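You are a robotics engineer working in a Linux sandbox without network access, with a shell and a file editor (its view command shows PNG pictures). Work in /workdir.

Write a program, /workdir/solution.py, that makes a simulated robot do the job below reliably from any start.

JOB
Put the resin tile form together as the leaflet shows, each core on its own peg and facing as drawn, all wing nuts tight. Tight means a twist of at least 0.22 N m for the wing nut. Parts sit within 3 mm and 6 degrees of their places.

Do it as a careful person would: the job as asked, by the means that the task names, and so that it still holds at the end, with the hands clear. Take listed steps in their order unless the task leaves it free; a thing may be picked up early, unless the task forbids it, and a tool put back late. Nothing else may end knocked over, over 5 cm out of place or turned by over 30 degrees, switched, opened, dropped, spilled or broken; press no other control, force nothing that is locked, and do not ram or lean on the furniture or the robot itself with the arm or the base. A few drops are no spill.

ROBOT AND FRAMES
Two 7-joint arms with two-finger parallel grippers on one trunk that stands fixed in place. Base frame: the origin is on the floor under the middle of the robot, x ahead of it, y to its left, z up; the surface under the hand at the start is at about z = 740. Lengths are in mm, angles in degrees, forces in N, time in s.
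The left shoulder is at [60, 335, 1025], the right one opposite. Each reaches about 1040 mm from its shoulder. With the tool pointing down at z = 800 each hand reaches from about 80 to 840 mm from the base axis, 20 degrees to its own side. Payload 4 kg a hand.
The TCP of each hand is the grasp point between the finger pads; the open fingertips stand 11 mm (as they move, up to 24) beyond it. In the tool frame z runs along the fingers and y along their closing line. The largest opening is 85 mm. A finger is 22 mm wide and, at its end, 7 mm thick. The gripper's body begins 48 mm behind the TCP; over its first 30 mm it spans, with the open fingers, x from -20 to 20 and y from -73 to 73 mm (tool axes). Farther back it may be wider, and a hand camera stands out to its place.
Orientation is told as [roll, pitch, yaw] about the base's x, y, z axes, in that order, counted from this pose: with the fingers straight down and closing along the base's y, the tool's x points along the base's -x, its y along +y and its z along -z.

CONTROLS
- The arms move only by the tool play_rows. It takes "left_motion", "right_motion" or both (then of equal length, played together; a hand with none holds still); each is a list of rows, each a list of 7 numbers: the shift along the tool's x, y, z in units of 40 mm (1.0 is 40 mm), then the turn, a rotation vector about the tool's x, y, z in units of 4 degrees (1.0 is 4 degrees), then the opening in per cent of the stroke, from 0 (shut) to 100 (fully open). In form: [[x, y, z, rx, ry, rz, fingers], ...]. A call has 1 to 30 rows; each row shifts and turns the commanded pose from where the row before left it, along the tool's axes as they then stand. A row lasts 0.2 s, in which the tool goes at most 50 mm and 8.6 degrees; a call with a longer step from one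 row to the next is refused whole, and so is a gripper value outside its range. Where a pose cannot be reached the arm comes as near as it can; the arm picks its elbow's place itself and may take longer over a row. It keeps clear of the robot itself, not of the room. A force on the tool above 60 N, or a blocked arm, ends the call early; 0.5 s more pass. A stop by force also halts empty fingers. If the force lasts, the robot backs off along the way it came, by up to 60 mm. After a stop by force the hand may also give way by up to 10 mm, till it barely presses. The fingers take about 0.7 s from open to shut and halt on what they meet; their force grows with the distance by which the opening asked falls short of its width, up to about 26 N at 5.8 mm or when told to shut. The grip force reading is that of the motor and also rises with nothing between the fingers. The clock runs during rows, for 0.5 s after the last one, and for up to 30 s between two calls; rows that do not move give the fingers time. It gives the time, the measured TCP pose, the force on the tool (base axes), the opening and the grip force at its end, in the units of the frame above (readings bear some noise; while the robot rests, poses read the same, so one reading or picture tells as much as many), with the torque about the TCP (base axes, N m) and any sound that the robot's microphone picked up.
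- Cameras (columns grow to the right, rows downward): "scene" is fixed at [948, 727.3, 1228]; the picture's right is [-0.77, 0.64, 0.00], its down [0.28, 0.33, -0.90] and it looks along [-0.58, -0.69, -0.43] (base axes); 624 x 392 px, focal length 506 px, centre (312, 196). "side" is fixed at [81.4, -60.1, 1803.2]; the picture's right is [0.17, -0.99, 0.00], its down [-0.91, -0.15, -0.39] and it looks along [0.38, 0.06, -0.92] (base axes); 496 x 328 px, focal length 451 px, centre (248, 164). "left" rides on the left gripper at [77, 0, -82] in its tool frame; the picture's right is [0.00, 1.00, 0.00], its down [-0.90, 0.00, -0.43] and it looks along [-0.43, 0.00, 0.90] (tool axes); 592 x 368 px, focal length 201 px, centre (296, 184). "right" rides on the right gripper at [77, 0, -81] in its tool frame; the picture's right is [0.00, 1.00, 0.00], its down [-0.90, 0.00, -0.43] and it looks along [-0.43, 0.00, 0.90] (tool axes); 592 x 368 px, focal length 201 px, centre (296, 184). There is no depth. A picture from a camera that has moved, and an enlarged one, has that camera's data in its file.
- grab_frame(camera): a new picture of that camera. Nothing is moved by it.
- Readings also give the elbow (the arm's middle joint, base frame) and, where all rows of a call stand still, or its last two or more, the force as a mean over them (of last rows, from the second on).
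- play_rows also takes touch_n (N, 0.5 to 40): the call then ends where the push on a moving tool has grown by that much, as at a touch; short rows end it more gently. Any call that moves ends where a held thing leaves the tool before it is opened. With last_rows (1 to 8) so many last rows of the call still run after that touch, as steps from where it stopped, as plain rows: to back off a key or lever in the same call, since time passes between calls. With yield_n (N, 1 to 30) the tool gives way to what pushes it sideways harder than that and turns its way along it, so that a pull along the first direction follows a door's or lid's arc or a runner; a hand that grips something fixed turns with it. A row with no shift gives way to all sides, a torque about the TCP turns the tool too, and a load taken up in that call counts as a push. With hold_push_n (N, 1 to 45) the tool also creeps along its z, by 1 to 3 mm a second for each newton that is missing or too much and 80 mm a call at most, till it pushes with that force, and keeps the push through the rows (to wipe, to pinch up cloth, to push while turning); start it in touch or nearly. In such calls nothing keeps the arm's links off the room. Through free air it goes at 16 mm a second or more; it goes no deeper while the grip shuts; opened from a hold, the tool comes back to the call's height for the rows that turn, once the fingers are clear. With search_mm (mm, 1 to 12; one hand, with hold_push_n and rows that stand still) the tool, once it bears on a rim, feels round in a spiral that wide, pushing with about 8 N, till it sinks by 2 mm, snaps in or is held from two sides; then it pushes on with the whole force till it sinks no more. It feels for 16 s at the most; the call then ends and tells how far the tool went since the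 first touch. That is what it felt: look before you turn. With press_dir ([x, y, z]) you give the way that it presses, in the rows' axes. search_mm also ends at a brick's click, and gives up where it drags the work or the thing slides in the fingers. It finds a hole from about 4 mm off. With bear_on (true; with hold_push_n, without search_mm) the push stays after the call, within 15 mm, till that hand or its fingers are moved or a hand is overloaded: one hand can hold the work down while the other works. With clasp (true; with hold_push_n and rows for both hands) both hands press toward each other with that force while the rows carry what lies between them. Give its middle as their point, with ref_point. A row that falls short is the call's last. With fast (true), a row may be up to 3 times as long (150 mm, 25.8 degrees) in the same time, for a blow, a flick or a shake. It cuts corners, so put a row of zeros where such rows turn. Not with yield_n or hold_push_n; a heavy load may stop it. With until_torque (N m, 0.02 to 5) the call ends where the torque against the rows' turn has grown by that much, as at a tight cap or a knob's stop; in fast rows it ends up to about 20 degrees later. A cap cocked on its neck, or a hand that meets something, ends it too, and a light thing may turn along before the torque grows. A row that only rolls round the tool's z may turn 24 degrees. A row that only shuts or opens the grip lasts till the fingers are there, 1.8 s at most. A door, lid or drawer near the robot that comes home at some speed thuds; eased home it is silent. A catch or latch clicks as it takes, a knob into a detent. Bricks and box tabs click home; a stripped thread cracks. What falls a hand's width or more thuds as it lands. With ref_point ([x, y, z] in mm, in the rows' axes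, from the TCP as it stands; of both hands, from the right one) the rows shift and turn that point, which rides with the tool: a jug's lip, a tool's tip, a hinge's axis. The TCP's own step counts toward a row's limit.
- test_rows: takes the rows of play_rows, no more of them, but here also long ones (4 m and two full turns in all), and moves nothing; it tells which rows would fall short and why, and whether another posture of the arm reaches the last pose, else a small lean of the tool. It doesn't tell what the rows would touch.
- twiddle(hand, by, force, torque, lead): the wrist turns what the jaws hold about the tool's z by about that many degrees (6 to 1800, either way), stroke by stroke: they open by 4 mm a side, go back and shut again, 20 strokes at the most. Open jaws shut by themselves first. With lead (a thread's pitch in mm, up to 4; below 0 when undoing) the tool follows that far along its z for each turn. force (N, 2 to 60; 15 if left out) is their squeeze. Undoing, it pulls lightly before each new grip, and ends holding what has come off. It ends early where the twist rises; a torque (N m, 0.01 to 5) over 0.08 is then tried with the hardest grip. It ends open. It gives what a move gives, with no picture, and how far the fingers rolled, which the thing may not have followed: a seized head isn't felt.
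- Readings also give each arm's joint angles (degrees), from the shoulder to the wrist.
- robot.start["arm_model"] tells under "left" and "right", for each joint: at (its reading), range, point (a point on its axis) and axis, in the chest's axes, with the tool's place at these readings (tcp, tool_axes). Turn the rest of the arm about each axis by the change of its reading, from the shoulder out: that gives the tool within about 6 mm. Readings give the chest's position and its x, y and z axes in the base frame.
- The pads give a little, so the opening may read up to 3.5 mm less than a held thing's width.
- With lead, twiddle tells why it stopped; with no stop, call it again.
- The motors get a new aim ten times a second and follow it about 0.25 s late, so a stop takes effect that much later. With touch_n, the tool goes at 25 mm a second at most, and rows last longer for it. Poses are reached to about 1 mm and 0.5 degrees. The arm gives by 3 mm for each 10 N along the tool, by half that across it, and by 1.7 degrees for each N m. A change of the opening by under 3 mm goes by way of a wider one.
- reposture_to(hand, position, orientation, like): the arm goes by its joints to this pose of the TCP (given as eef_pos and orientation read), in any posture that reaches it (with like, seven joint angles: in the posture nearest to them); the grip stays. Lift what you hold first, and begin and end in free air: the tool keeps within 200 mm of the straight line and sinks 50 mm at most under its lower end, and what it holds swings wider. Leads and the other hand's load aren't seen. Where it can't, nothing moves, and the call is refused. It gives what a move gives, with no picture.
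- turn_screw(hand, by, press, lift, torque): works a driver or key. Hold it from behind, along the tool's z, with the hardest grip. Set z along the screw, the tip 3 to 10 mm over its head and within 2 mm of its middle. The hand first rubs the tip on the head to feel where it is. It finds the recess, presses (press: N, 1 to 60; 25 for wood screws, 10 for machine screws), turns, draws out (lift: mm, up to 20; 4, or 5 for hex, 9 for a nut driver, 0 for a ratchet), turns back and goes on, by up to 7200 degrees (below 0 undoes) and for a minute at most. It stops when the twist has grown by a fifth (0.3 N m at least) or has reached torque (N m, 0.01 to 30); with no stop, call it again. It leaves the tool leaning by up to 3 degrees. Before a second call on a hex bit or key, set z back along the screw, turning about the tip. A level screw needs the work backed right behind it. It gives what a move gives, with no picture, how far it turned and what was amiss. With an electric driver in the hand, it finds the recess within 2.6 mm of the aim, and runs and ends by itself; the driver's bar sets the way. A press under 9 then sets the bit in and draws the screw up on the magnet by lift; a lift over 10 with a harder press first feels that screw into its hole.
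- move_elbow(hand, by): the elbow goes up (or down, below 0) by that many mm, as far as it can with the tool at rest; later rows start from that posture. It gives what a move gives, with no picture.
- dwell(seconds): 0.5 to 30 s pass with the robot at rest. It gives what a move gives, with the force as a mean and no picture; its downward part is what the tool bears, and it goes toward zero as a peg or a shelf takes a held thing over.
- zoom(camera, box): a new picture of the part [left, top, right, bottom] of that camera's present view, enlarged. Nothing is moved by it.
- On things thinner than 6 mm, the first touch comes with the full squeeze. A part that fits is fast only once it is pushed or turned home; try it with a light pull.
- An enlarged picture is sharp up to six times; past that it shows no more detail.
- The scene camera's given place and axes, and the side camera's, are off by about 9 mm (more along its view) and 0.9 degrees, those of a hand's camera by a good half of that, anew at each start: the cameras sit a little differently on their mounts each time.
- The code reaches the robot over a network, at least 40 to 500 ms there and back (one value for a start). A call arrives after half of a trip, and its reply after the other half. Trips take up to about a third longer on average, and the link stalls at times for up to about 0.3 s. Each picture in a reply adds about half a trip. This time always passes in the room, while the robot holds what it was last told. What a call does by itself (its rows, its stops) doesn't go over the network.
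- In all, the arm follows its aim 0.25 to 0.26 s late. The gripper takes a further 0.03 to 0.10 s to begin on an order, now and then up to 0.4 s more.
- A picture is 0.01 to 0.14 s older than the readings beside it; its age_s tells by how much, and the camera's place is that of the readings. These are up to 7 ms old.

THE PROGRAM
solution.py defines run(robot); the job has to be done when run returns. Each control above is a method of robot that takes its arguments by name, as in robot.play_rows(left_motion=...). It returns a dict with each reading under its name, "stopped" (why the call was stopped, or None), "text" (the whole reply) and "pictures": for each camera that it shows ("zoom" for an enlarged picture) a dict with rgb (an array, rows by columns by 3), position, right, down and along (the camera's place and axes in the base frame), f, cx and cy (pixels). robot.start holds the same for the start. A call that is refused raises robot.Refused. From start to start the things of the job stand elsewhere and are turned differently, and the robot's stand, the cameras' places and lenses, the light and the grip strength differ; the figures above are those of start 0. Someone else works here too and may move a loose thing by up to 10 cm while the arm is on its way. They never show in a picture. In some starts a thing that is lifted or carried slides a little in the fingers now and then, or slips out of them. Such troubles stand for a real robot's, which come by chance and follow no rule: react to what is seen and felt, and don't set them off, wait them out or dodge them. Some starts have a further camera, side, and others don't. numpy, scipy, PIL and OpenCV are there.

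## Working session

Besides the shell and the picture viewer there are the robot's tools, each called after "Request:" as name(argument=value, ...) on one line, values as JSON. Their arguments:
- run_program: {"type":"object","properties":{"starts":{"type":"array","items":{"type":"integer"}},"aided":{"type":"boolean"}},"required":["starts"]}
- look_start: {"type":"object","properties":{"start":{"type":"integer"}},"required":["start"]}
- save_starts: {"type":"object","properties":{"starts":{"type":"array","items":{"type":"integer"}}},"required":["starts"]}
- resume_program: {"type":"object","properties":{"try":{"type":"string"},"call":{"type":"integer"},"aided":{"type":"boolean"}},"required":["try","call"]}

Start 0 reads:
t: 0.0
left_eef_pos: [523.4, 146.1, 996.7]
left_orientation: [0.0, 0.0, 0.0]
left_ft_force: [1.2, 0.5, 0.5]
left_wrist_torque: [0.0, 0.02, -0.02]
left_grip_width: 85.3
left_gripper_force: 0.1
left_joint angles: [0.3, 32.7, -36.6, 77.7, 19.4, 75.8, 142.8]
left_elbow: [282.5, 335.7, 1377.8]
right_eef_pos: [475.2, -263.6, 1072.1]
right_orientation: [0.0, 0.0, 0.0]
right_ft_force: [0.8, 0.2, 0.0]
right_wrist_torque: [-0.03, -0.02, 0.02]
right_grip_width: 85.1
right_gripper_force: 0.1
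right_joint angles: [-36.1, 34.9, -80.4, 82.4, 34.3, 90.8, 138.3]
right_elbow: [241.3, -475.8, 1374.6]
chest position: [0.0, -0.0, 1024.7]
chest axes: [[1.0, 0.0004, 0.0], [-0.0004, 1.0, 0.0], [0.0, 0.0, 1.0]]
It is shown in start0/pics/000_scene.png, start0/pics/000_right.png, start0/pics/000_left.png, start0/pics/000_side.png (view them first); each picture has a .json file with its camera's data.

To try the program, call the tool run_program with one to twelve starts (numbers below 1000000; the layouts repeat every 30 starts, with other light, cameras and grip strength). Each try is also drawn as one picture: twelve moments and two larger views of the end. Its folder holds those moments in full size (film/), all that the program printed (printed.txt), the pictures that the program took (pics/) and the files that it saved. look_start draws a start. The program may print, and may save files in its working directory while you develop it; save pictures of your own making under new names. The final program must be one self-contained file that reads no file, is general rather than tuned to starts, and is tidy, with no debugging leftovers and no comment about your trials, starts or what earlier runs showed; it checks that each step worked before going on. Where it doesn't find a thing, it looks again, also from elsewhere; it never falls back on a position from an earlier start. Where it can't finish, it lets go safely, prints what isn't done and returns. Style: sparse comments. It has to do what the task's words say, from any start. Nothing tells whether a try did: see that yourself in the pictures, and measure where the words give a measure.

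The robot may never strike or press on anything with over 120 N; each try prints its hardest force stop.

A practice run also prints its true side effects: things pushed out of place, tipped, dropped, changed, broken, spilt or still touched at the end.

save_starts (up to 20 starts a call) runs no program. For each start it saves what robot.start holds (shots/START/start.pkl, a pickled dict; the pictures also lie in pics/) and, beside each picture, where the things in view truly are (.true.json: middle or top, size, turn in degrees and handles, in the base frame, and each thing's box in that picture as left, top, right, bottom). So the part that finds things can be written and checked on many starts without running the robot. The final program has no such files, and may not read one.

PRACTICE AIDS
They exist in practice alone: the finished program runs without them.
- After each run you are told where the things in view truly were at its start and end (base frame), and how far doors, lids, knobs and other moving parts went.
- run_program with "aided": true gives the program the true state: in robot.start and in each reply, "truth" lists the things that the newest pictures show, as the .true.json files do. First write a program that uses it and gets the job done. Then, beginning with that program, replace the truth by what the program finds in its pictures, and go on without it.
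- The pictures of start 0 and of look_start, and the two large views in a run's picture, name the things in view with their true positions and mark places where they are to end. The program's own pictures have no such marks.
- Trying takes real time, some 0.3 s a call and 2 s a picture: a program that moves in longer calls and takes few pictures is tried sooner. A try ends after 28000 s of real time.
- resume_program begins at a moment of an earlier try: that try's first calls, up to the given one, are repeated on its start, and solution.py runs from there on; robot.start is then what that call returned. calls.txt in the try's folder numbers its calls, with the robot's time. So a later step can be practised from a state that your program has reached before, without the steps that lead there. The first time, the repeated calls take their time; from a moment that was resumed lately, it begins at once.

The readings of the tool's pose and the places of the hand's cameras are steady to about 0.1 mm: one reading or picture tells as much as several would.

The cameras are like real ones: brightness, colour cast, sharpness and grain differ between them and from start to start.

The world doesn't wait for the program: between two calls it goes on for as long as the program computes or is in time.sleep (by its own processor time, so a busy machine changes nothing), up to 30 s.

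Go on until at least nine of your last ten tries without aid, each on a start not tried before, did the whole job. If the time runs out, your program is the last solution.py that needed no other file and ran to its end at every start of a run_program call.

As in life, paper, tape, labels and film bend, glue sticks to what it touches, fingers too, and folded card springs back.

```bash
cd /workdir; ls -laR . | head -60; nproc; free -g; cat start0/pics/*.json
```

```text
.:
total 16
drwxr-xr-x  4 agent agent 4096 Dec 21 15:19 .
drwxr-xr-x 22 root  root  4096 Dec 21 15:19 ..
drwxr-xr-x  2 agent agent 4096 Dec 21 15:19 pics
drwxr-xr-x  3 agent agent 4096 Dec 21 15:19 start0

./pics:
total 8
drwxr-xr-x 2 agent agent 4096 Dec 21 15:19 .
drwxr-xr-x 4 agent agent 4096 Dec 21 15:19 ..

./start0:
total 12
drwxr-xr-x 3 agent agent 4096 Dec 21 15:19 .
drwxr-xr-x 4 agent agent 4096 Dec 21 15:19 ..
drwxr-xr-x 2 agent agent 4096 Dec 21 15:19 pics

./start0/pics:
total 1204
drwxr-xr-x 2 agent agent   4096 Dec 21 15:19 .
drwxr-xr-x 3 agent agent   4096 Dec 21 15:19 ..
-rw-r--r-- 1 agent agent    191 Jan  1  1970 000_left.json
-rw-r--r-- 1 agent agent 285515 Jan  1  1970 000_left.png
-rw-r--r-- 1 agent agent    196 Jan  1  1970 000_right.json
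-rw-r--r-- 1 agent agent 305087 Jan  1  1970 000_right.png
-rw-r--r-- 1 agent agent    194 Jan  1  1970 000_scene.json
-rw-r--r-- 1 agent agent 364564 Jan  1  1970 000_scene.png
-rw-r--r-- 1 agent agent    193 Jan  1  1970 000_side.json
-rw-r--r-- 1 agent agent 244278 Jan  1  1970 000_side.png
2
               total        used        free      shared  buff/cache   available
Mem:               3           0           3           0           0           3
Swap:              0           0           0
{"position": [447.1, 145.6, 1078.1], "right": [-0.0002, 1.0, -0.0014], "down": [0.9028, 0.0007, 0.43], "along": [0.43, -0.0012, -0.9028], "f": 200.7, "cx": 296.0, "cy": 184.0, "age_s": 0.051}{"position": [398.5, -264.3, 1153.6], "right": [0.0005, 1.0, -0.0007], "down": [0.9026, -0.0001, 0.4307], "along": [0.4307, -0.0009, -0.9026], "f": 200.7, "cx": 296.0, "cy": 184.0, "age_s": 0.038}{"position": [948.0, 727.3, 1228.0], "right": [-0.7657, 0.6432, 0.0], "down": [0.2759, 0.3285, -0.9033], "along": [-0.581, -0.6917, -0.429], "f": 506.2, "cx": 312.0, "cy": 196.0, "age_s": 0.048}{"position": [81.4, -60.1, 1803.2], "right": [0.167, -0.986, 0.0], "down": [-0.9084, -0.1539, -0.3887], "along": [0.3832, 0.0649, -0.9214], "f": 450.6, "cx": 248.0, "cy": 164.0, "age_s": 0.025}
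```

View /workdir/start0/pics/000_scene.png

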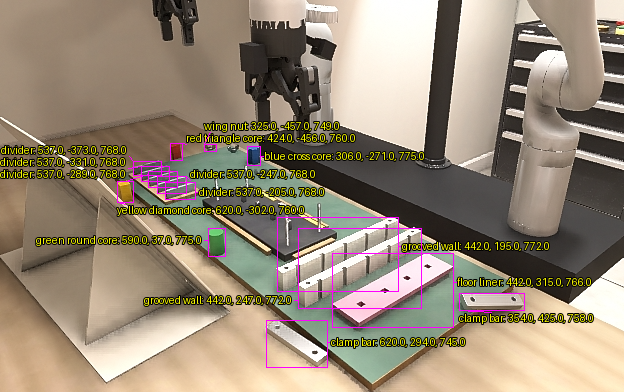

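View /workdir/start0/pics/000_right.png

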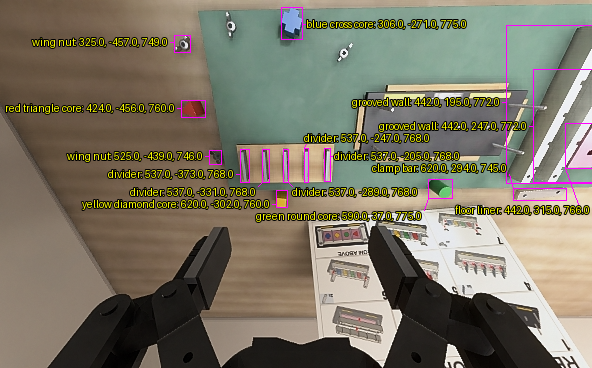

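View /workdir/start0/pics/000_left.png

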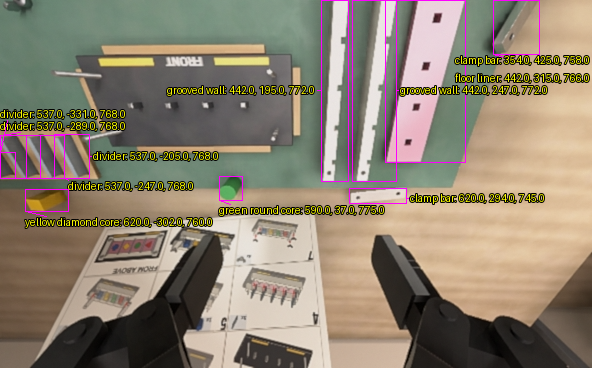

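View /workdir/start0/pics/000_side.png

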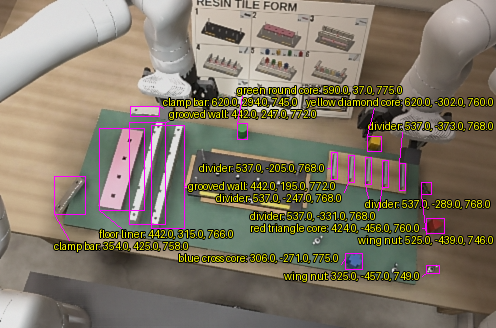

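Request:
save_starts(starts=[0,1,2,3,4,5,6,7,8,9,10,11,12,13,14,15,16,17,18,19])

```text
shots/0: start.pkl, pics/000_scene.true.json, pics/000_right.true.json, pics/000_left.true.json, pics/000_side.true.json
shots/1: start.pkl, pics/000_scene.true.json, pics/000_right.true.json, pics/000_left.true.json, pics/000_side.true.json
shots/2: start.pkl, pics/000_scene.true.json, pics/000_right.true.json, pics/000_left.true.json, pics/000_side.true.json
shots/3: start.pkl, pics/000_scene.true.json, pics/000_right.true.json, pics/000_left.true.json, pics/000_side.true.json
shots/4: start.pkl, pics/000_scene.true.json, pics/000_right.true.json, pics/000_left.true.json, pics/000_side.true.json
shots/5: start.pkl, pics/000_scene.true.json, pics/000_right.true.json, pics/000_left.true.json, pics/000_side.true.json
shots/6: start.pkl, pics/000_scene.true.json, pics/000_right.true.json, pics/000_left.true.json, pics/000_side.true.json
shots/7: start.pkl, pics/000_scene.true.json, pics/000_right.true.json, pics/000_left.true.json, pics/000_side.true.json
shots/8: start.pkl, pics/000_scene.true.json, pics/000_right.true.json, pics/000_left.true.json, pics/000_side.true.json
shots/9: start.pkl, pics/000_scene.true.json, pics/000_right.true.json, pics/000_left.true.json, pics/000_side.true.json
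shots/10: start.pkl, pics/000_scene.true.json, pics/000_right.true.json, pics/000_left.true.json, pics/000_side.true.json
shots/11: start.pkl, pics/000_scene.true.json, pics/000_right.true.json, pics/000_left.true.json, pics/000_side.true.json
shots/12: start.pkl, pics/000_scene.true.json, pics/000_right.true.json, pics/000_left.true.json, pics/000_side.true.json
shots/13: start.pkl, pics/000_scene.true.json, pics/000_right.true.json, pics/000_left.true.json, pics/000_side.true.json
shots/14: start.pkl, pics/000_scene.true.json, pics/000_right.true.json, pics/000_left.true.json, pics/000_side.true.json
shots/15: start.pkl, pics/000_scene.true.json, pics/000_right.true.json, pics/000_left.true.json, pics/000_side.true.json
shots/16: start.pkl, pics/000_scene.true.json, pics/000_right.true.json, pics/000_left.true.json, pics/000_side.true.json
shots/17: start.pkl, pics/000_scene.true.json, pics/000_right.true.json, pics/000_left.true.json, pics/000_side.true.json
shots/18: start.pkl, pics/000_scene.true.json, pics/000_right.true.json, pics/000_left.true.json, pics/000_side.true.json
shots/19: start.pkl, pics/000_scene.true.json, pics/000_right.true.json, pics/000_left.true.json, pics/000_side.true.json
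```

```bash
cd /workdir; ls shots shots/0 shots/0/*; python3 -V; python3 -c "import cv2,scipy,numpy;print(cv2.__version__,scipy.__version__,numpy.__version__)"; pip list 2>/dev/null
```

```text
shots/0/start.pkl

shots:
0
1
10
11
12
13
14
15
16
17
18
19
2
3
4
5
6
7
8
9

shots/0:
pics
start.pkl

shots/0/pics:
000_left.json
000_left.png
000_left.true.json
000_right.json
000_right.png
000_right.true.json
000_scene.json
000_scene.png
000_scene.true.json
000_side.json
000_side.png
000_side.true.json
Python 3.13.15
4.12.0 1.16.1 2.3.5
```

Request:
save_starts(starts=[20,21,22,23,24,25,26,27,28,29])

```text
shots/20: start.pkl, pics/000_scene.true.json, pics/000_right.true.json, pics/000_left.true.json, pics/000_side.true.json
shots/21: start.pkl, pics/000_scene.true.json, pics/000_right.true.json, pics/000_left.true.json, pics/000_side.true.json
shots/22: start.pkl, pics/000_scene.true.json, pics/000_right.true.json, pics/000_left.true.json, pics/000_side.true.json
shots/23: start.pkl, pics/000_scene.true.json, pics/000_right.true.json, pics/000_left.true.json, pics/000_side.true.json
shots/24: start.pkl, pics/000_scene.true.json, pics/000_right.true.json, pics/000_left.true.json, pics/000_side.true.json
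shots/25: start.pkl, pics/000_scene.true.json, pics/000_right.true.json, pics/000_left.true.json, pics/000_side.true.json
shots/26: start.pkl, pics/000_scene.true.json, pics/000_right.true.json, pics/000_left.true.json, pics/000_side.true.json
shots/27: start.pkl, pics/000_scene.true.json, pics/000_right.true.json, pics/000_left.true.json, pics/000_side.true.json
shots/28: start.pkl, pics/000_scene.true.json, pics/000_right.true.json, pics/000_left.true.json, pics/000_side.true.json
shots/29: start.pkl, pics/000_scene.true.json, pics/000_right.true.json, pics/000_left.true.json, pics/000_side.true.json
```

```bash
cd /workdir; cat shots/0/pics/000_side.true.json; echo; python3 -c "
import pickle
d=pickle.load(open('shots/0/start.pkl','rb'))
for k,v in d.items():
    if k=='pictures':
        for c,p in v.items(): print(c,{a:(b.shape if hasattr(b,'shape') and b.ndim>1 else b) for a,b in p.items()})
    else: print(k,':',v)
"
```

```text
{"time_s": 0.0, "things": [{"name": "floor liner", "centre": [442.0, 315.0, 766.0], "size": [212.0, 54.0, 8.0], "yaw": 0.0, "tilt": 0, "foot_top_z": [762.0, 770.0], "box": [99, 128, 144, 210]}, {"name": "grooved wall", "centre": [442.0, 195.0, 772.0], "size": [260.0, 16.0, 34.0], "yaw": 0.0, "tilt": 0, "foot_top_z": [755.0, 789.0], "box": [151, 125, 184, 228]}, {"name": "clamp bar", "centre": [354.0, 425.0, 758.0], "size": [22.0, 100.0, 10.0], "yaw": 61.0, "tilt": 25, "foot_top_z": [740.0, 777.0], "box": [54, 176, 85, 214]}, {"name": "grooved wall", "centre": [442.0, 247.0, 772.0], "size": [260.0, 16.0, 34.0], "yaw": 0.0, "tilt": 0, "foot_top_z": [755.0, 789.0], "box": [129, 122, 165, 224]}, {"name": "clamp bar", "centre": [620.0, 294.0, 745.0], "size": [22.0, 100.0, 10.0], "yaw": 6.0, "tilt": 0, "foot_top_z": [740.0, 750.0], "box": [130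, 106, 159, 116]}, {"name": "divider", "centre": [537.0, -205.0, 768.0], "size": [6.0, 64.0, 26.0], "yaw": -90.0, "tilt": 0, "foot_top_z": [755.0, 781.0], "box": [331, 152, 337, 179]}, {"name": "divider", "centre": [537.0, -247.0, 768.0], "size": [6.0, 64.0, 26.0], "yaw": -90.0, "tilt": 0, "foot_top_z": [755.0, 781.0], "box": [348, 155, 354, 182]}, {"name": "divider", "centre": [537.0, -289.0, 768.0], "size": [6.0, 64.0, 26.0], "yaw": -90.0, "tilt": 0, "foot_top_z": [755.0, 781.0], "box": [365, 157, 371, 184]}, {"name": "divider", "centre": [537.0, -331.0, 768.0], "size": [6.0, 64.0, 26.0], "yaw": -90.0, "tilt": 0, "foot_top_z": [755.0, 781.0], "box": [382, 160, 388, 187]}, {"name": "divider", "centre": [537.0, -373.0, 768.0], "size": [6.0, 64.0, 26.0], "yaw": -90.0, "tilt": 0, "foot_top_z": [755.0, 781.0], "box": [399, 163, 405, 190]}, {"name": "red triangle core", "centre": [424.0, -456.0, 760.0], "size": [24.0, 27.0, 40.0], "yaw": 162.0, "tilt": 0, "foot_top_z": [740.0, 780.0], "box": [426, 218, 444, 233]}, {"name": "green round core", "centre": [590.0, 37.0, 775.0], "size": [26.0, 26.0, 40.0], "yaw": -147.0, "tilt": 0, "foot_top_z": [755.0, 795.0], "box": [237, 123, 247, 139]}, {"name": "yellow diamond core", "centre": [620.0, -302.0, 760.0], "size": [31.0, 31.0, 40.0], "yaw": 128.0, "tilt": 0, "foot_top_z": [740.0, 780.0], "box": [367, 136, 381, 151]}, {"name": "blue cross core", "centre": [306.0, -271.0, 775.0], "size": [28.0, 28.0, 40.0], "yaw": -19.0, "tilt": 0, "foot_top_z": [755.0, 795.0], "box": [345, 253, 362, 269]}, {"name": "wing nut", "centre": [325.0, -457.0, 749.0], "size": [34.0, 14.0, 18.0], "yaw": -52.0, "tilt": 0, "foot_top_z": [740.0, 758.0], "box": [426, 265, 439, 273]}, {"name": "wing nut", "centre": [525.0, -439.0, 746.0], "size": [34.0, 14.0, 18.0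], "yaw": -152.0, "tilt": 121, "foot_top_z": [735.0, 757.0], "box": [421, 182, 431, 194]}]}
stopped : None
text : t: 0.0
left_eef_pos: [523.4, 146.1, 996.7]
left_orientation: [0.0, 0.0, 0.0]
left_ft_force: [1.2, 0.5, 0.5]
left_wrist_torque: [0.0, 0.02, -0.02]
left_grip_width: 85.3
left_gripper_force: 0.1
left_joint angles: [0.3, 32.7, -36.6, 77.7, 19.4, 75.8, 142.8]
left_elbow: [282.5, 335.7, 1377.8]
right_eef_pos: [475.2, -263.6, 1072.1]
right_orientation: [0.0, 0.0, 0.0]
right_ft_force: [0.8, 0.2, 0.0]
right_wrist_torque: [-0.03, -0.02, 0.02]
right_grip_width: 85.1
right_gripper_force: 0.1
right_joint angles: [-36.1, 34.9, -80.4, 82.4, 34.3, 90.8, 138.3]
right_elbow: [241.3, -475.8, 1374.6]
chest position: [0.0, -0.0, 1024.7]
chest axes: [[1.0, 0.0004, 0.0], [-0.0004, 1.0, 0.0], [0.0, 0.0, 1.0]]
t : 0.0
left_eef_pos : [523.4, 146.1, 996.7]
left_orientation : [0.0, 0.0, 0.0]
left_ft_force : [1.2, 0.5, 0.5]
left_wrist_torque : [0.0, 0.02, -0.02]
left_grip_width : 85.3
left_gripper_force : 0.1
left_joint angles : [0.3, 32.7, -36.6, 77.7, 19.4, 75.8, 142.8]
left_elbow : [282.5, 335.7, 1377.8]
right_eef_pos : [475.2, -263.6, 1072.1]
right_orientation : [0.0, 0.0, 0.0]
right_ft_force : [0.8, 0.2, 0.0]
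right_wrist_torque : [-0.03, -0.02, 0.02]
right_grip_width : 85.1
right_gripper_force : 0.1
right_joint angles : [-36.1, 34.9, -80.4, 82.4, 34.3, 90.8, 138.3]
right_elbow : [241.3, -475.8, 1374.6]
chest position : [0.0, -0.0, 1024.7]
chest axes : [[1.0, 0.0004, 0.0], [-0.0004, 1.0, 0.0], [0.0, 0.0, 1.0]]
scene {'position': array([ 948. ,  727.3, 1228. ]), 'right': array([-0.7657,  0.6432,  0.    ]), 'down': array([ 0.2759,  0.3285, -0.9033]), 'along': array([-0.581 , -0.6917, -0.429 ]), 'f': 506.2, 'cx': 312.0, 'cy': 196.0, 'age_s': 0.048, 'rgb': (392, 624, 3)}
right {'position': array([ 398.5, -264.3, 1153.6]), 'right': array([ 5.e-04,  1.e+00, -7.e-04]), 'down': array([ 9.026e-01, -1.000e-04,  4.307e-01]), 'along': array([ 4.307e-01, -9.000e-04, -9.026e-01]), 'f': 200.7, 'cx': 296.0, 'cy': 184.0, 'age_s': 0.038, 'rgb': (368, 592, 3)}
left {'position': array([ 447.1,  145.6, 1078.1]), 'right': array([-2.0e-04,  1.0e+00, -1.4e-03]), 'down': array([9.028e-01, 7.000e-04, 4.300e-01]), 'along': array([ 0.43  , -0.0012, -0.9028]), 'f': 200.7, 'cx': 296.0, 'cy': 184.0, 'age_s': 0.051, 'rgb': (368, 592, 3)}
side {'position': array([  81.4,  -60.1, 1803.2]), 'right': array([ 0.167, -0.986,  0.   ]), 'down': array([-0.9084, -0.1539, -0.3887]), 'along': array([ 0.3832,  0.0649, -0.9214]), 'f': 450.6, 'cx': 248.0, 'cy': 164.0, 'age_s': 0.025, 'rgb': (328, 496, 3)}
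arm_model : {'left': {'at': [0.27, 32.66, -36.56, 77.73, 19.37, 75.82, 142.82], 'range': [[-175.0, 175.0], [-126.0, 126.0], [-175.0, 175.0], [2.0, 145.0], [-175.0, 175.0], [-117.0, 117.0], [-175.0, 175.0]], 'point': [[60.0, 330.0, -128.4], [60.0, 335.4, 0.0], [173.6, 341.2, 177.1], [283.9, 335.6, 356.3], [441.8, 208.4, 307.3], [523.5, 146.2, 281.4], [523.4, 146.1, 113.9]], 'axis': [[0.0, 0.0, -1.0], [0.0046, 1.0, 0.0], [0.5397, -0.0025, 0.8419], [0.5052, 0.8009, -0.3215], [0.7727, -0.5857, -0.2447], [0.6041, 0.7969, 0.0], [0.0002, -0.0001, -1.0]], 'slides': [False, False, False, False, False, False, False], 'tcp': [523.5, 146.0, -28.1], 'tool_axes': [[-1.0, -0.0004, -0.0002], [-0.0004, 1.0, -0.0001], [0.0002, -0.0001, -1.0]]}, 'right': {'at': [-36.06, 34.86, -80.36, 82.35, 34.32, 90.77, 138.3], 'range': [[-175.0, 175.0], [-126.0, 126.0], [-175.0, 175.0], [2.0, 145.0], [-175.0, 175.0], [-117.0, 117.0], [-175.0, 175.0]], 'point': [[60.0, -330.0, -128.4], [56.8, -334.3, 0.0], [150.3, -410.3, 172.6], [244.0, -477.2, 348.8], [396.1, -334.7, 355.4], [475.1, -264.2, 356.9], [475.1, -263.9, 189.5]], 'axis': [[0.0, 0.0, 1.0], [0.5887, 0.8084, 0.0], [-0.4621, 0.3365, -0.8205], [-0.5553, 0.6116, 0.5636], [-0.7468, -0.6649, -0.0143], [-0.665, 0.7469, -0.0001], [-0.0007, -0.0005, 1.0]], 'slides': [False, False, False, False, False, False, False], 'tcp': [475.2, -263.9, 47.4], 'tool_axes': [[-1.0, 0.0003, -0.0007], [0.0003, 1.0, 0.0005], [0.0007, 0.0005, -1.0]]}}
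```

```bash
cd /workdir; mkdir -p tmp; cat > tmp/mont.py <<'E'
import pickle,sys,numpy as np,cv2
for cam in ['side','scene','left','right']:
  for g in range(3):
    ims=[]
    for s in range(g*10,g*10+10):
        d=pickle.load(open(f'shots/{s}/start.pkl','rb'))
        if cam in d['pictures']:
            im=d['pictures'][cam]['rgb'][:,:,::-1].copy()
            print(s,cam,im.shape,d['pictures'][cam]['f'],d['pictures'][cam]['position'])
        else: im=np.zeros((328,496,3),np.uint8)
        im=cv2.resize(im,(600,390))
        cv2.putText(im,str(s),(5,25),0,0.8,(0,255,255),2)
        ims.append(im)
    ims+= [np.zeros_like(im)]*2
    cv2.imwrite(f'tmp/m_{cam}_{g}.png',np.vstack([np.hstack(ims[i*3:i*3+3]) for i in range(4)]))
E
python3 tmp/mont.py | awk 'NR<=62 || NR%6==0'
```

```text
0 side (328, 496, 3) 450.6 [  81.4  -60.1 1803.2]
1 side (328, 496, 3) 299.4 [1077.8  541.5 1613.1]
2 side (328, 496, 3) 328.8 [ 937.4  491.  1678.3]
3 side (328, 496, 3) 450.6 [ 822.3 1036.1 1679.3]
4 side (328, 496, 3) 450.6 [-492.9  767.  1613.5]
5 side (328, 496, 3) 306.8 [ 776.   671.5 1564.4]
6 side (328, 496, 3) 341.2 [ 917.3  527.7 1587.9]
7 side (328, 496, 3) 305.3 [ 660.2 -596.2 1670.4]
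8 side (328, 496, 3) 392.7 [1026.1  283.4 1722.2]
9 side (328, 496, 3) 313.0 [ 872.8 -526.4 1569.8]
10 side (328, 496, 3) 341.3 [ 994.9  542.  1508.9]
11 side (328, 496, 3) 334.4 [ 834.   455.8 1733.2]
12 side (328, 496, 3) 337.2 [ 915.7 -476.7 1676.4]
13 side (328, 496, 3) 378.7 [ 983.2  224.8 1658.1]
14 side (328, 496, 3) 418.3 [1106.7  636.8 1978.7]
15 side (328, 496, 3) 387.9 [ 254.5 -814.3 2004.3]
16 side (328, 496, 3) 301.7 [1035.5  493.6 1553.5]
17 side (328, 496, 3) 327.2 [ 941.1 -477.5 1641.2]
18 side (328, 496, 3) 450.6 [-600.2  894.7 1933.6]
19 side (328, 496, 3) 450.6 [ 987.7 1013.4 1712. ]
20 side (328, 496, 3) 324.7 [ 997.9 -488.9 1644.8]
21 side (328, 496, 3) 291.0 [ 886.3 -364.  1721.4]
22 side (328, 496, 3) 450.6 [ -12.4  159.7 2194. ]
23 side (328, 496, 3) 312.3 [ 686.8  790.9 1625.2]
24 side (328, 496, 3) 392.4 [1087.4 -210.5 1700. ]
25 side (328, 496, 3) 410.7 [1008.7  315.1 1694.4]
26 side (328, 496, 3) 333.8 [1040.2 -634.6 1498.3]
27 side (328, 496, 3) 327.2 [ 871.4  388.5 1667. ]
28 side (328, 496, 3) 385.1 [1063.4 -666.2 1433.4]
29 side (328, 496, 3) 325.2 [ 332.3 -613.8 1562.7]
0 scene (392, 624, 3) 506.2 [ 948.   727.3 1228. ]
1 scene (392, 624, 3) 521.4 [  34.1  862.5 1341.6]
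2 scene (392, 624, 3) 538.5 [ -45.4 1211.4 1376.3]
3 scene (392, 624, 3) 538.5 [  56.8 1182.1 1275.4]
4 scene (392, 624, 3) 535.3 [   5.4  886.9 1236.8]
5 scene (392, 624, 3) 538.5 [  86.2 1169.9 1146.9]
6 scene (392, 624, 3) 513.8 [  70.8  801.5 1205.8]
7 scene (392, 624, 3) 538.5 [ -54.3  859.9 1105.7]
8 scene (392, 624, 3) 417.1 [  90.6  837.9 1316.4]
9 scene (392, 624, 3) 453.6 [  47.6  937.4 1170.2]
10 scene (392, 624, 3) 500.7 [  37.4  864.3 1243. ]
11 scene (392, 624, 3) 437.4 [ 145.6  790.  1294.6]
12 scene (392, 624, 3) 538.5 [  93.5 1230.  1176. ]
13 scene (392, 624, 3) 470.4 [ 235.3  844.1 1165.5]
14 scene (392, 624, 3) 445.1 [ 114.   817.1 1263.2]
15 scene (392, 624, 3) 447.4 [ 237.2  760.3 1291.8]
16 scene (392, 624, 3) 455.3 [ 376.6  881.2 1268.6]
17 scene (392, 624, 3) 404.4 [ 208.8  902.5 1328.6]
18 scene (392, 624, 3) 420.7 [ 148.2  835.4 1254.5]
19 scene (392, 624, 3) 441.2 [ -20.   889.7 1248.6]
20 scene (392, 624, 3) 484.2 [  54.8  787.7 1287.3]
21 scene (392, 624, 3) 472.8 [ 244.4 1034.2 1169.5]
22 scene (392, 624, 3) 452.6 [ 235.6  873.6 1307.7]
23 scene (392, 624, 3) 441.3 [ 121.3  952.1 1310.7]
24 scene (392, 624, 3) 526.5 [ 265.5  688.3 1262.9]
25 scene (392, 624, 3) 388.4 [ 113.7  795.7 1327.2]
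26 scene (392, 624, 3) 538.5 [  40.5  747.2 1066.6]
27 scene (392, 624, 3) 538.5 [  50.  1144.9 1146.2]
28 scene (392, 624, 3) 490.3 [  53.4  824.1 1113.5]
29 scene (392, 624, 3) 538.5 [  69.9 1307.3 1238.6]
0 left (368, 592, 3) 200.7 [ 447.1  145.6 1078.1]
1 left (368, 592, 3) 200.7 [ 350.1  169.5 1164.9]
5 left (368, 592, 3) 200.7 [ 377.5   71.5 1110.5]
11 left (368, 592, 3) 200.7 [ 379.5   62.6 1185.8]
17 left (368, 592, 3) 200.7 [ 424.5  207.5 1102.9]
23 left (368, 592, 3) 200.7 [ 336.8  201.9 1160.9]
29 left (368, 592, 3) 200.7 [ 447.   345.3 1085. ]
5 right (368, 592, 3) 200.7 [ 369.5 -310.4 1149. ]
11 right (368, 592, 3) 200.7 [ 461.5 -336.1 1092.7]
17 right (368, 592, 3) 200.7 [ 416.  -227.9 1105.8]
23 right (368, 592, 3) 200.7 [ 420.7 -220.3 1137.2]
29 right (368, 592, 3) 200.7 [ 359.6 -144.9 1128.5]
```

View /workdir/tmp/m_side_0.png

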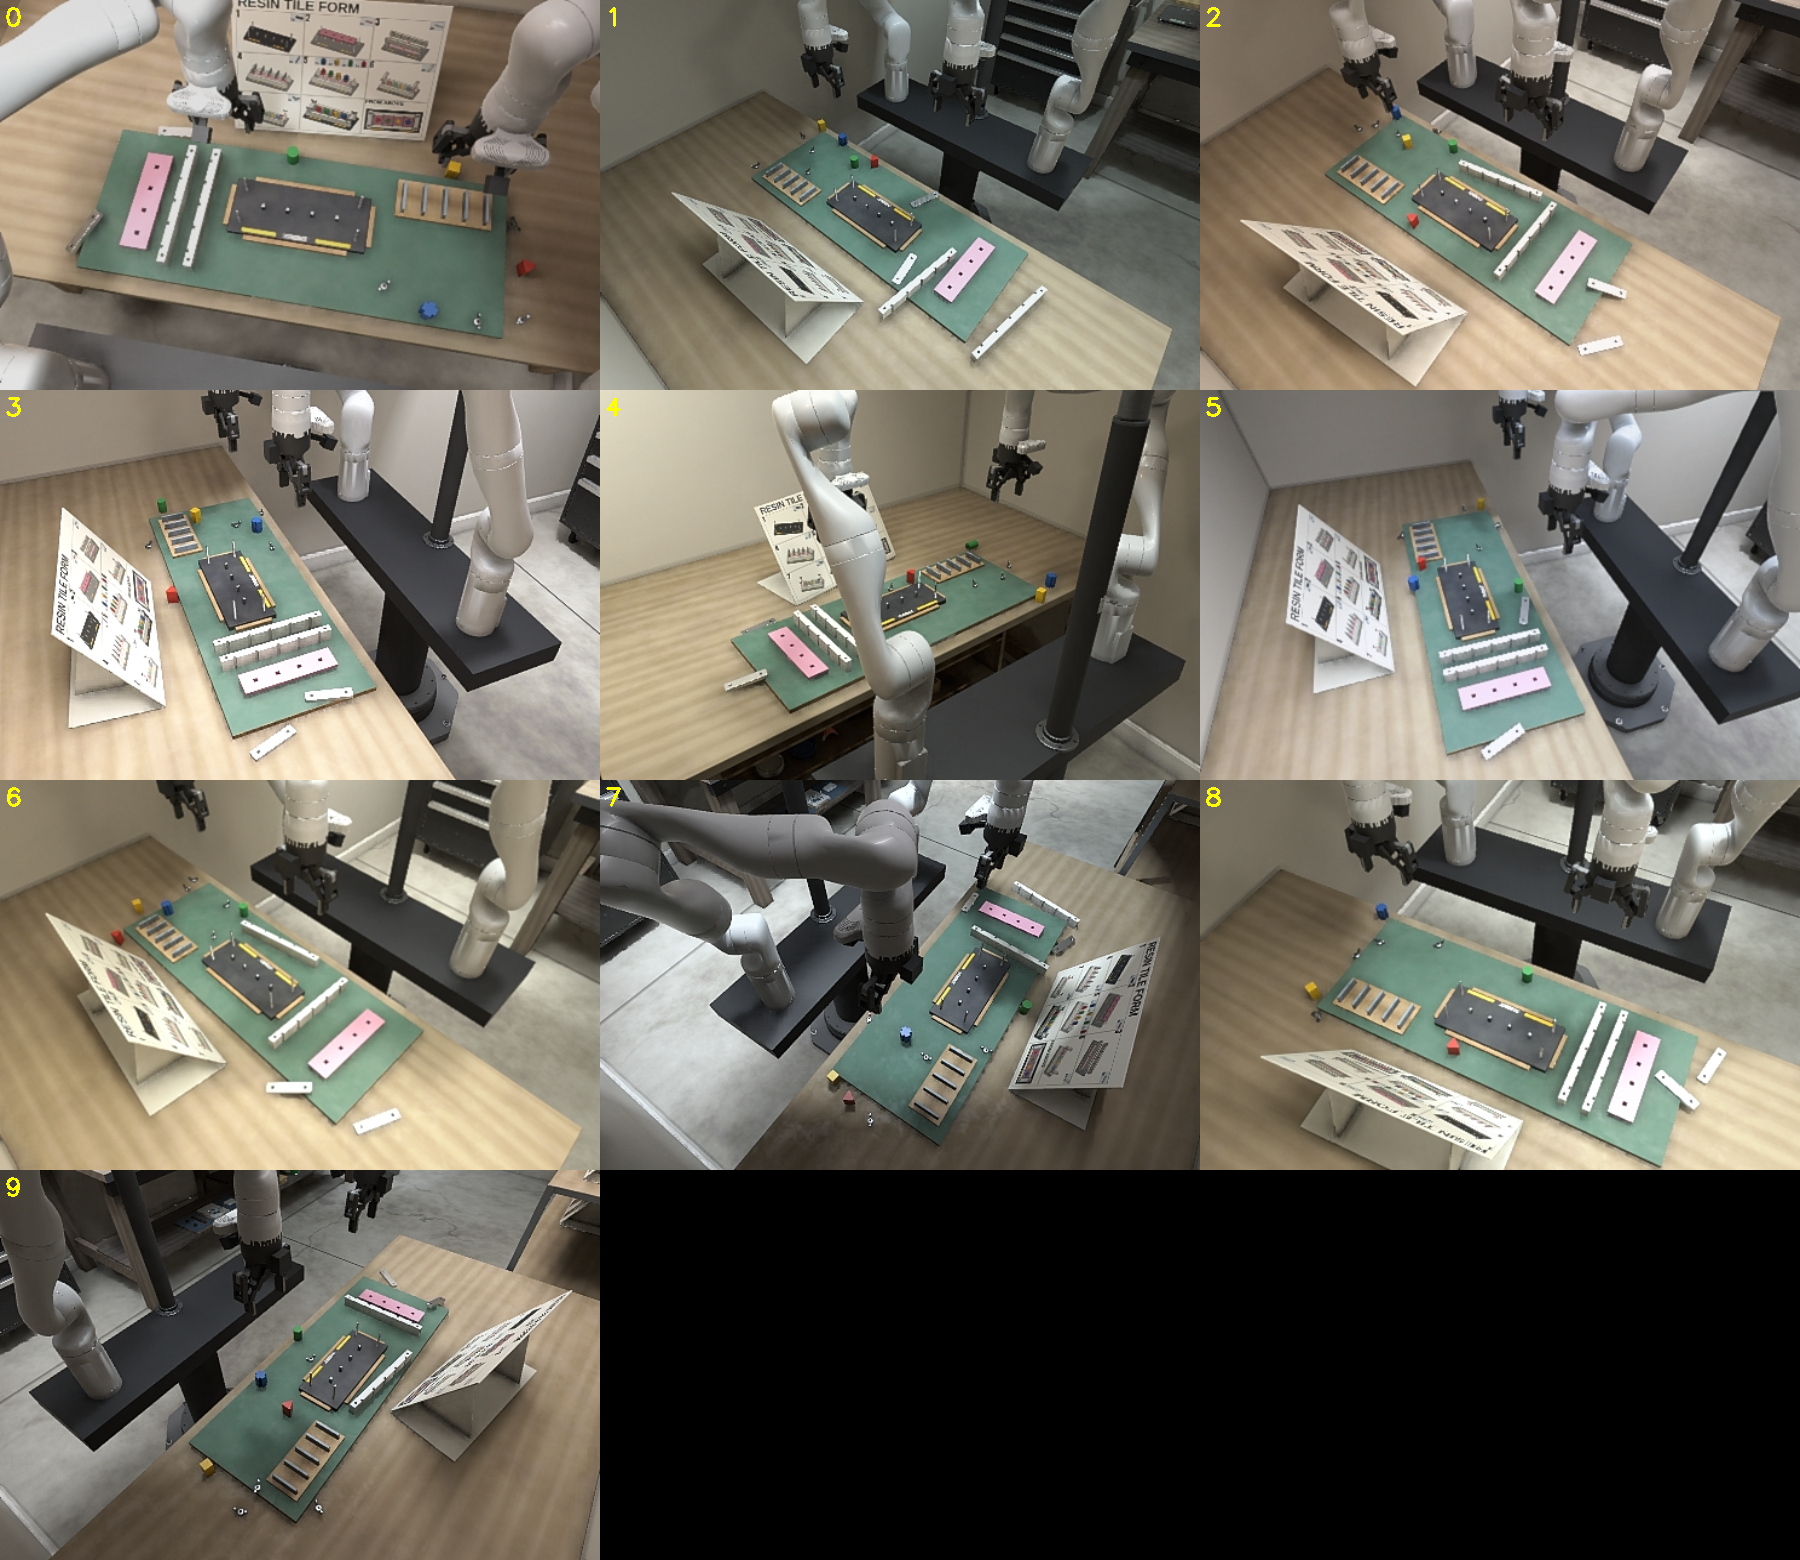

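```bash
cd /workdir; cat > tmp/truths.py <<'E'
import json,glob
def truth(s):
    T={}
    for f in sorted(glob.glob(f'/workdir/shots/{s}/pics/*.true.json')):
        for t in json.load(open(f))['things']:
            T[(t['name'],tuple(t['centre']))]=t
    return [T[k] for k in sorted(T)]
if __name__=='__main__':
  import sys
  for s in range(int(sys.argv[1]),int(sys.argv[2])):
    print('--',s)
    o={}
    for t in truth(s):
        c=t['centre']
        o.setdefault(t['name'],[]).append('(%d,%d,%d y%d%s)'%(*c,t['yaw'],' T%d'%t['tilt'] if t['tilt'] else '')+''.join(f' {k}={v}' for k,v in t.items() if k not in('name','centre','size','yaw','tilt','foot_top_z','box')))
    print(' | '.join(k.replace(' core','')+' '+' '.join(v if k!='divider' else [v[0],v[-1],str(len(v))]) for k,v in o.items()))
E
python3 tmp/truths.py 0 30
```

```text
-- 0
blue cross (306,-271,775 y-19) | clamp bar (354,425,758 y61 T25) (620,294,745 y6) | divider (537,-373,768 y-90) (537,-205,768 y-90) 5 | floor liner (442,315,766 y0) | green round (590,37,775 y-147) | grooved wall (442,195,772 y0) (442,247,772 y0) | red triangle (424,-456,760 y162) | wing nut (325,-457,749 y-52) (525,-439,746 y-152 T121) | yellow diamond (620,-302,760 y128)
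-- 1
blue cross (436,-259,775 y-147) | clamp bar (464,133,760 y-109) (695,242,760 y99) | divider (687,-323,768 y-90) (687,-155,768 y-90) 5 | floor liner (592,365,766 y0) | green round (493,-144,775 y-156) | grooved wall (644,527,757 y170) (705,298,772 y-7) | red triangle (449,-96,775 y-122) | wing nut (495,-415,749 y-95) (618,-239,764 y-155) | yellow diamond (418,-394,760 y-61)
-- 2
blue cross (350,-369,775 y144) | clamp bar (486,473,759 y-159 T17) (610,525,745 y49) | divider (587,-323,768 y-90) (587,-155,768 y-90) 5 | floor liner (492,365,766 y0) | green round (356,-119,775 y179) | grooved wall (379,73,772 y-81) (492,245,772 y0) | red triangle (627,-27,775 y39) | wing nut (315,-228,746 y105 T121) (458,-439,749 y98) | yellow diamond (424,-245,775 y-166)
-- 3
blue cross (421,-231,775 y97) | clamp bar (488,405,760 y-105) (632,459,745 y107) | divider (637,-373,768 y-90) (637,-205,768 y-90) 5 | floor liner (542,315,766 y0) | green round (650,-468,760 y176) | grooved wall (542,195,772 y0) (542,247,772 y0) | red triangle (715,-37,760 y-108) | wing nut (372,-331,749 y66) (728,-291,749 y50) | yellow diamond (572,-350,775 y77)
-- 4
blue cross (355,-479,760 y-174) | clamp bar (478,455,754 y-14 T10) (668,335,745 y5) | divider (587,-373,768 y-90) (587,-205,768 y-90) 5 | floor liner (492,315,766 y0) | green round (681,-460,753 y-179 T90) | grooved wall (492,195,772 y0) (492,247,772 y0) | red triangle (600,-131,775 y165) | wing nut (471,-271,764 y155) (602,-53,764 y126) | yellow diamond (315,-385,760 y58)
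-- 5
blue cross (800,-136,775 y-21) | clamp bar (517,48,760 y-24) (681,379,756 y111 T26) | divider (737,-423,768 y-90) (737,-255,768 y-90) 5 | floor liner (642,265,766 y0) | green round (506,-38,775 y75) | grooved wall (642,145,772 y0) (642,197,772 y0) | red triangle (768,-213,775 y57) | wing nut (572,-254,764 y-73) (813,-411,752 y27 T38) | yellow diamond (499,-509,760 y-82)
-- 6
blue cross (516,-433,775 y-66) | clamp bar (586,426,745 y-115) (664,246,757 y-138 T17) | divider (587,-423,768 y-90) (587,-255,768 y-90) 5 | floor liner (492,265,766 y0) | green round (360,-259,775 y145) | grooved wall (383,-82,772 y100) (492,145,772 y0) | red triangle (685,-436,760 y68) | wing nut (355,-530,749 y131) (372,-329,764 y-166) | yellow diamond (568,-521,760 y28)
-- 7
blue cross (440,-239,775 y-32) | clamp bar (342,313,760 y-178) (676,318,753 y-20 T21) | divider (587,-373,768 y-90) (587,-205,768 y-90) 5 | floor liner (492,315,766 y0) | green round (668,25,760 y-160) | grooved wall (540,182,772 y-5) (556,453,757 y167) | red triangle (417,-454,760 y-119) | wing nut (516,-258,764 y-3) (635,-154,764 y-170) | yellow diamond (354,-433,760 y39)
-- 8
blue cross (376,-400,760 y120) | clamp bar (437,514,745 y75) (535,455,760 y-23) | divider (637,-323,768 y-90) (637,-155,768 y-90) 5 | floor liner (542,365,766 y0) | green round (407,50,775 y-170) | grooved wall (542,245,772 y0) (542,297,772 y0) | red triangle (658,-15,775 y-157) | wing nut (411,-201,764 y149) (719,-358,746 y-112 T121) | yellow diamond (671,-401,760 y-159)
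-- 9
blue cross (408,-78,775 y79) | clamp bar (455,572,745 y55) (651,526,759 y171 T16) | divider (637,-273,768 y-90) (637,-105,768 y-90) 5 | floor liner (542,415,766 y0) | green round (383,121,775 y70) | grooved wall (542,347,772 y0) (670,109,772 y-97) | red triangle (527,-114,775 y-35) | wing nut (592,-312,764 y-65) (722,-266,749 y151) | yellow diamond (471,-342,760 y123)
-- 10
blue cross (694,-250,754 y179 T90) | clamp bar (511,489,756 y-146 T13) (678,360,755 y-70 T11) | divider (587,-323,768 y-90) (587,-155,768 y-90) 5 | floor liner (492,365,766 y0) | green round (519,-400,760 y144) | grooved wall (338,-7,772 y-77) (664,123,757 y-92) | red triangle (449,-352,775 y9) | wing nut (339,-278,764 y-163) (677,-91,746 y80 T121) | yellow diamond (356,-233,775 y33)
-- 11
blue cross (790,-153,755 y110 T90) | clamp bar (506,416,745 y135) (639,396,755 y179 T11) | divider (687,-423,768 y-90) (687,-255,768 y-90) 5 | floor liner (592,265,766 y0) | green round (561,-342,775 y81) | grooved wall (499,-16,772 y-87) (777,95,748 y-92 T90) | red triangle (491,-194,775 y45) | wing nut (647,-515,749 y-128) (764,-303,749 y53) | yellow diamond (726,-501,751 y178 T90)
-- 12
blue cross (502,-483,760 y-103) | clamp bar (445,462,745 y-108) (679,405,760 y-59) | divider (637,-373,768 y-90) (637,-205,768 y-90) 5 | floor liner (542,315,766 y0) | green round (721,-321,760 y112) | grooved wall (540,247,772 y0) (736,186,756 y99 T59) | red triangle (403,-275,775 y49) | wing nut (441,-50,764 y-21) (694,-139,764 y-4) | yellow diamond (435,-490,760 y110)
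-- 13
blue cross (424,10,775 y-5) | clamp bar (439,374,759 y-23 T16) (612,354,760 y51) | divider (587,-423,768 y-90) (587,-255,768 y-90) 5 | floor liner (492,265,766 y0) | green round (379,7,775 y-77) | grooved wall (492,145,772 y0) (492,197,772 y0) | red triangle (537,-505,760 y174) | wing nut (317,-153,751 y-9 T23) (475,-337,764 y109) | yellow diamond (407,-156,775 y-52)
-- 14
blue cross (457,-412,760 y-142) | clamp bar (452,421,760 y87) (783,400,745 y-3 T180) | divider (687,-323,768 y-90) (687,-155,768 y-90) 5 | floor liner (592,365,766 y0) | green round (524,-54,775 y173) | grooved wall (592,245,772 y0) (633,518,757 y8) | red triangle (574,-362,775 y162) | wing nut (438,-72,764 y-165) (718,7,764 y98) | yellow diamond (622,-412,751 y149 T90)
-- 15
blue cross (465,-585,760 y-59) | clamp bar (479,305,760 y155) (773,233,752 y14 T48) | divider (687,-473,768 y-90) (687,-305,768 y-90) 5 | floor liner (592,215,766 y0) | green round (767,-161,760 y143) | grooved wall (562,141,772 y0) (681,369,757 y18) | red triangle (555,-558,752 y-46 T90) | wing nut (658,-280,764 y179) (775,-484,749 y79) | yellow diamond (456,-398,775 y21)
-- 16
blue cross (654,-178,775 y9) | clamp bar (476,388,754 y70 T20) (728,381,745 y25 T180) | divider (637,-423,768 y-90) (637,-255,768 y-90) 5 | floor liner (542,265,766 y0) | green round (436,-294,775 y110) | grooved wall (497,139,772 y173) (542,197,772 y0) | red triangle (541,-417,775 y-90) | wing nut (470,-412,764 y-135) (666,-496,749 y-148) | yellow diamond (437,-537,760 y-4)
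-- 17
blue cross (688,-150,755 y100 T90) | clamp bar (324,253,756 y-16 T31) (411,477,745 y-64) | divider (587,-373,768 y-90) (587,-205,768 y-90) 5 | floor liner (492,315,766 y0) | green round (393,96,775 y-1) | grooved wall (492,195,772 y0) (492,247,772 y0) | red triangle (357,-343,775 y-80) | wing nut (316,49,749 y58) (333,-83,764 y9) | yellow diamond (336,-250,775 y-15)
-- 18
blue cross (731,-321,760 y-112) | clamp bar (429,421,745 y20) (568,373,759 y-29 T18) | divider (637,-423,768 y-90) (637,-255,768 y-90) 5 | floor liner (542,265,766 y0) | green round (427,-322,775 y-146) | grooved wall (511,142,772 y-177) (542,197,772 y0) | red triangle (502,-517,760 y31) | wing nut (369,-432,749 y119) (371,-489,749 y95) | yellow diamond (359,-316,760 y-45)
-- 19
blue cross (349,-43,775 y-148) | clamp bar (370,552,753 y59 T22) (612,533,756 y-119 T19) | divider (587,-273,768 y-90) (587,-105,768 y-90) 5 | floor liner (492,415,766 y0) | green round (313,111,760 y-26) | grooved wall (492,295,772 y0) (512,328,772 y179) | red triangle (690,-310,752 y-179 T90) | wing nut (380,-370,749 y-16) (414,169,764 y-36) | yellow diamond (369,-187,775 y42)
-- 20
blue cross (458,-55,775 y-64) | clamp bar (466,397,755 y-2 T11) (688,354,760 y-124) | divider (637,-423,768 y-90) (637,-255,768 y-90) 5 | floor liner (542,265,766 y0) | green round (424,-151,775 y76) | grooved wall (542,197,772 y0) (575,138,772 y4) | red triangle (673,-192,775 y68) | wing nut (508,-370,764 y78) (648,-483,749 y-141) | yellow diamond (486,-226,775 y170)
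-- 21
blue cross (624,-421,754 y-97 T90) | clamp bar (471,531,745 y60) (599,306,760 y91) | divider (587,-323,768 y-90) (587,-155,768 y-90) 5 | floor liner (492,365,766 y0) | green round (631,52,775 y21) | grooved wall (371,20,772 y-111) (492,245,772 y0) | red triangle (399,-250,775 y-27) | wing nut (357,-155,764 y154) (444,-171,764 y57) | yellow diamond (333,-204,775 y-153)
-- 22
blue cross (491,-307,775 y110) | clamp bar (508,410,753 y-43 T10) (651,389,753 y-109 T20) | divider (637,-423,768 y-90) (637,-255,768 y-90) 5 | floor liner (542,265,766 y0) | green round (439,-81,775 y45) | grooved wall (542,145,772 y0) (542,197,772 y0) | red triangle (384,-427,775 y98) | wing nut (354,-58,746 y-95 T122) (487,-229,764 y-84) | yellow diamond (443,-497,760 y20)
-- 23
blue cross (524,-234,775 y-161) | clamp bar (389,168,760 y-151) (624,330,760 y89) | divider (587,-273,768 y-90) (587,-105,768 y-90) 5 | floor liner (492,415,766 y0) | green round (365,-62,775 y0) | grooved wall (551,576,757 y167) (642,136,772 y-100) | red triangle (311,-95,760 y-117) | wing nut (334,-199,764 y-155) (448,-97,764 y4) | yellow diamond (682,-229,760 y-169)
-- 24
blue cross (565,-438,775 y96) | clamp bar (497,-36,760 y145) (770,258,756 y-126 T14) | divider (687,-473,768 y-90) (687,-305,768 y-90) 5 | floor liner (592,215,766 y0) | green round (590,-578,760 y-171) | grooved wall (592,95,772 y0) (592,147,772 y0) | red triangle (472,-210,775 y-149) | wing nut (441,-266,764 y103) (733,-273,764 y-31) | yellow diamond (487,-356,775 y63)
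-- 25
blue cross (672,-332,760 y-49) | clamp bar (373,422,745 y145) (537,379,758 y4 T15) | divider (587,-423,768 y-90) (587,-255,768 y-90) 5 | floor liner (492,265,766 y0) | green round (389,-28,775 y95) | grooved wall (492,145,772 y0) (492,197,772 y0) | red triangle (332,-193,775 y-172) | wing nut (392,-95,764 y95) (485,-251,764 y-17) | yellow diamond (488,-384,775 y151)
-- 26
blue cross (682,-189,775 y-3) | clamp bar (572,207,760 y-95) (576,160,760 y-100) | divider (637,-423,768 y-90) (637,-255,768 y-90) 5 | floor liner (542,265,766 y0) | green round (455,-402,775 y16) | grooved wall (396,87,772 y87) (608,400,757 y174) | red triangle (394,-236,775 y137) | wing nut (411,-498,749 y47) (419,-286,764 y163) | yellow diamond (714,-409,760 y130)
-- 27
blue cross (565,-461,775 y96) | clamp bar (499,397,745 y90) (660,218,757 y-22 T26) | divider (587,-423,768 y-90) (587,-255,768 y-90) 5 | floor liner (492,265,766 y0) | green round (601,-28,775 y-79) | grooved wall (351,-31,772 y-102) (492,145,772 y0) | red triangle (698,-164,748 y79 T90) | wing nut (439,-392,764 y119) (625,-201,764 y-91) | yellow diamond (479,-515,760 y-56)
-- 28
blue cross (423,-515,755 y-169 T90) | clamp bar (428,425,745 y-143) (621,381,751 y89 T46) | divider (637,-423,768 y-90) (637,-255,768 y-90) 5 | floor liner (542,265,766 y0) | green round (361,-340,760 y-100) | grooved wall (542,145,772 y0) (542,197,772 y0) | red triangle (731,-328,748 y96 T90) | wing nut (392,-168,764 y-77) (654,-457,764 y-168) | yellow diamond (468,-171,775 y-114)
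-- 29
blue cross (551,-370,760 y-55) | clamp bar (522,488,760 y-90) (764,417,755 y-160 T24) | divider (687,-273,768 y-90) (687,-105,768 y-90) 5 | floor liner (592,415,766 y0) | green round (712,-368,760 y-163) | grooved wall (532,565,757 y166) (593,336,772 y14) | red triangle (436,-67,775 y152) | wing nut (604,-224,764 y-44) (734,73,764 y-54) | yellow diamond (575,-123,775 y7)
```

```bash
cd /workdir; cat > lib0.py <<'E'
import numpy as np, cv2, time, pickle
from scipy.spatial.transform import Rotation as Rot
R0 = np.diag([-1., 1., -1.])
def rpy(r=0,p=0,y=0): return Rot.from_euler('xyz',[r,p,y],degrees=True).as_matrix()@R0
class Bot:
    def __init__(s, robot):
        s.r=robot; s.last=robot.start; s.grip={'left':100,'right':100}
    def pose(s,h):
        return np.array(s.last[h+'_eef_pos'],float), rpy(*s.last[h+'_orientation'])
    def rows(s,h,p,R,g=None,step=40,ang=7):
        p0,Ra=s.pose(h)
        if g is not None: s.grip[h]=g
        rv=Rot.from_matrix(Ra.T@R).as_rotvec()
        n=max(1,int(np.ceil(max(np.linalg.norm(p-p0)/step,np.degrees(np.linalg.norm(rv))/ang))))
        out=[]
        for i in range(n):
            Ri=Ra@Rot.from_rotvec(rv*i/n).as_matrix()
            out.append([*(Ri.T@(p-p0)/n/40),*(np.degrees(rv)/n/4),s.grip[h]])
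        return [[float(v) for v in r] for r in out]
    def go(s,h,p,R,g=None,step=40,**kw):
        rows=s.rows(h,np.array(p,float),R,g,step)
        for i in range(0,len(rows),30):
            t=time.time()
            s.last=s.r.play_rows(**{h+'_motion':rows[i:i+30]},**kw)
            print('go',h,np.round(p,1),s.last[h+'_eef_pos'],s.last[h+'_orientation'],s.last['stopped'],s.last['t'],list(s.last['pictures']),'%.1f'%(time.time()-t))
            if s.last['stopped']: break
        return s.last
E
cat lib0.py > solution.py; cat >> solution.py <<'E'
def run(robot):
    b=Bot(robot)
    print(robot.start.get('truth'))
    b.go('right',[400,-350,1072],rpy())
    b.go('left',[620,0,1020],rpy(0,-30,0))
    print(b.last['text'])
    r=robot.grab_frame(camera='left')
    print(r['text'],r.keys())
    r=robot.zoom(camera='left',box=[148,40,444,300])
    print(r['text'],{k:(v if k!='rgb' else v.shape) for k,v in r['pictures']['zoom'].items()})
    for bx in [[200,60,300,160],[200,60,400,160],[0,0,592,368],[296,184,396,246]]:
        r=robot.zoom(camera='left',box=bx)
        print(r['text'],{k:(v if k!='rgb' else v.shape) for k,v in r['pictures']['zoom'].items()})
E
```

```text
(no output)
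```

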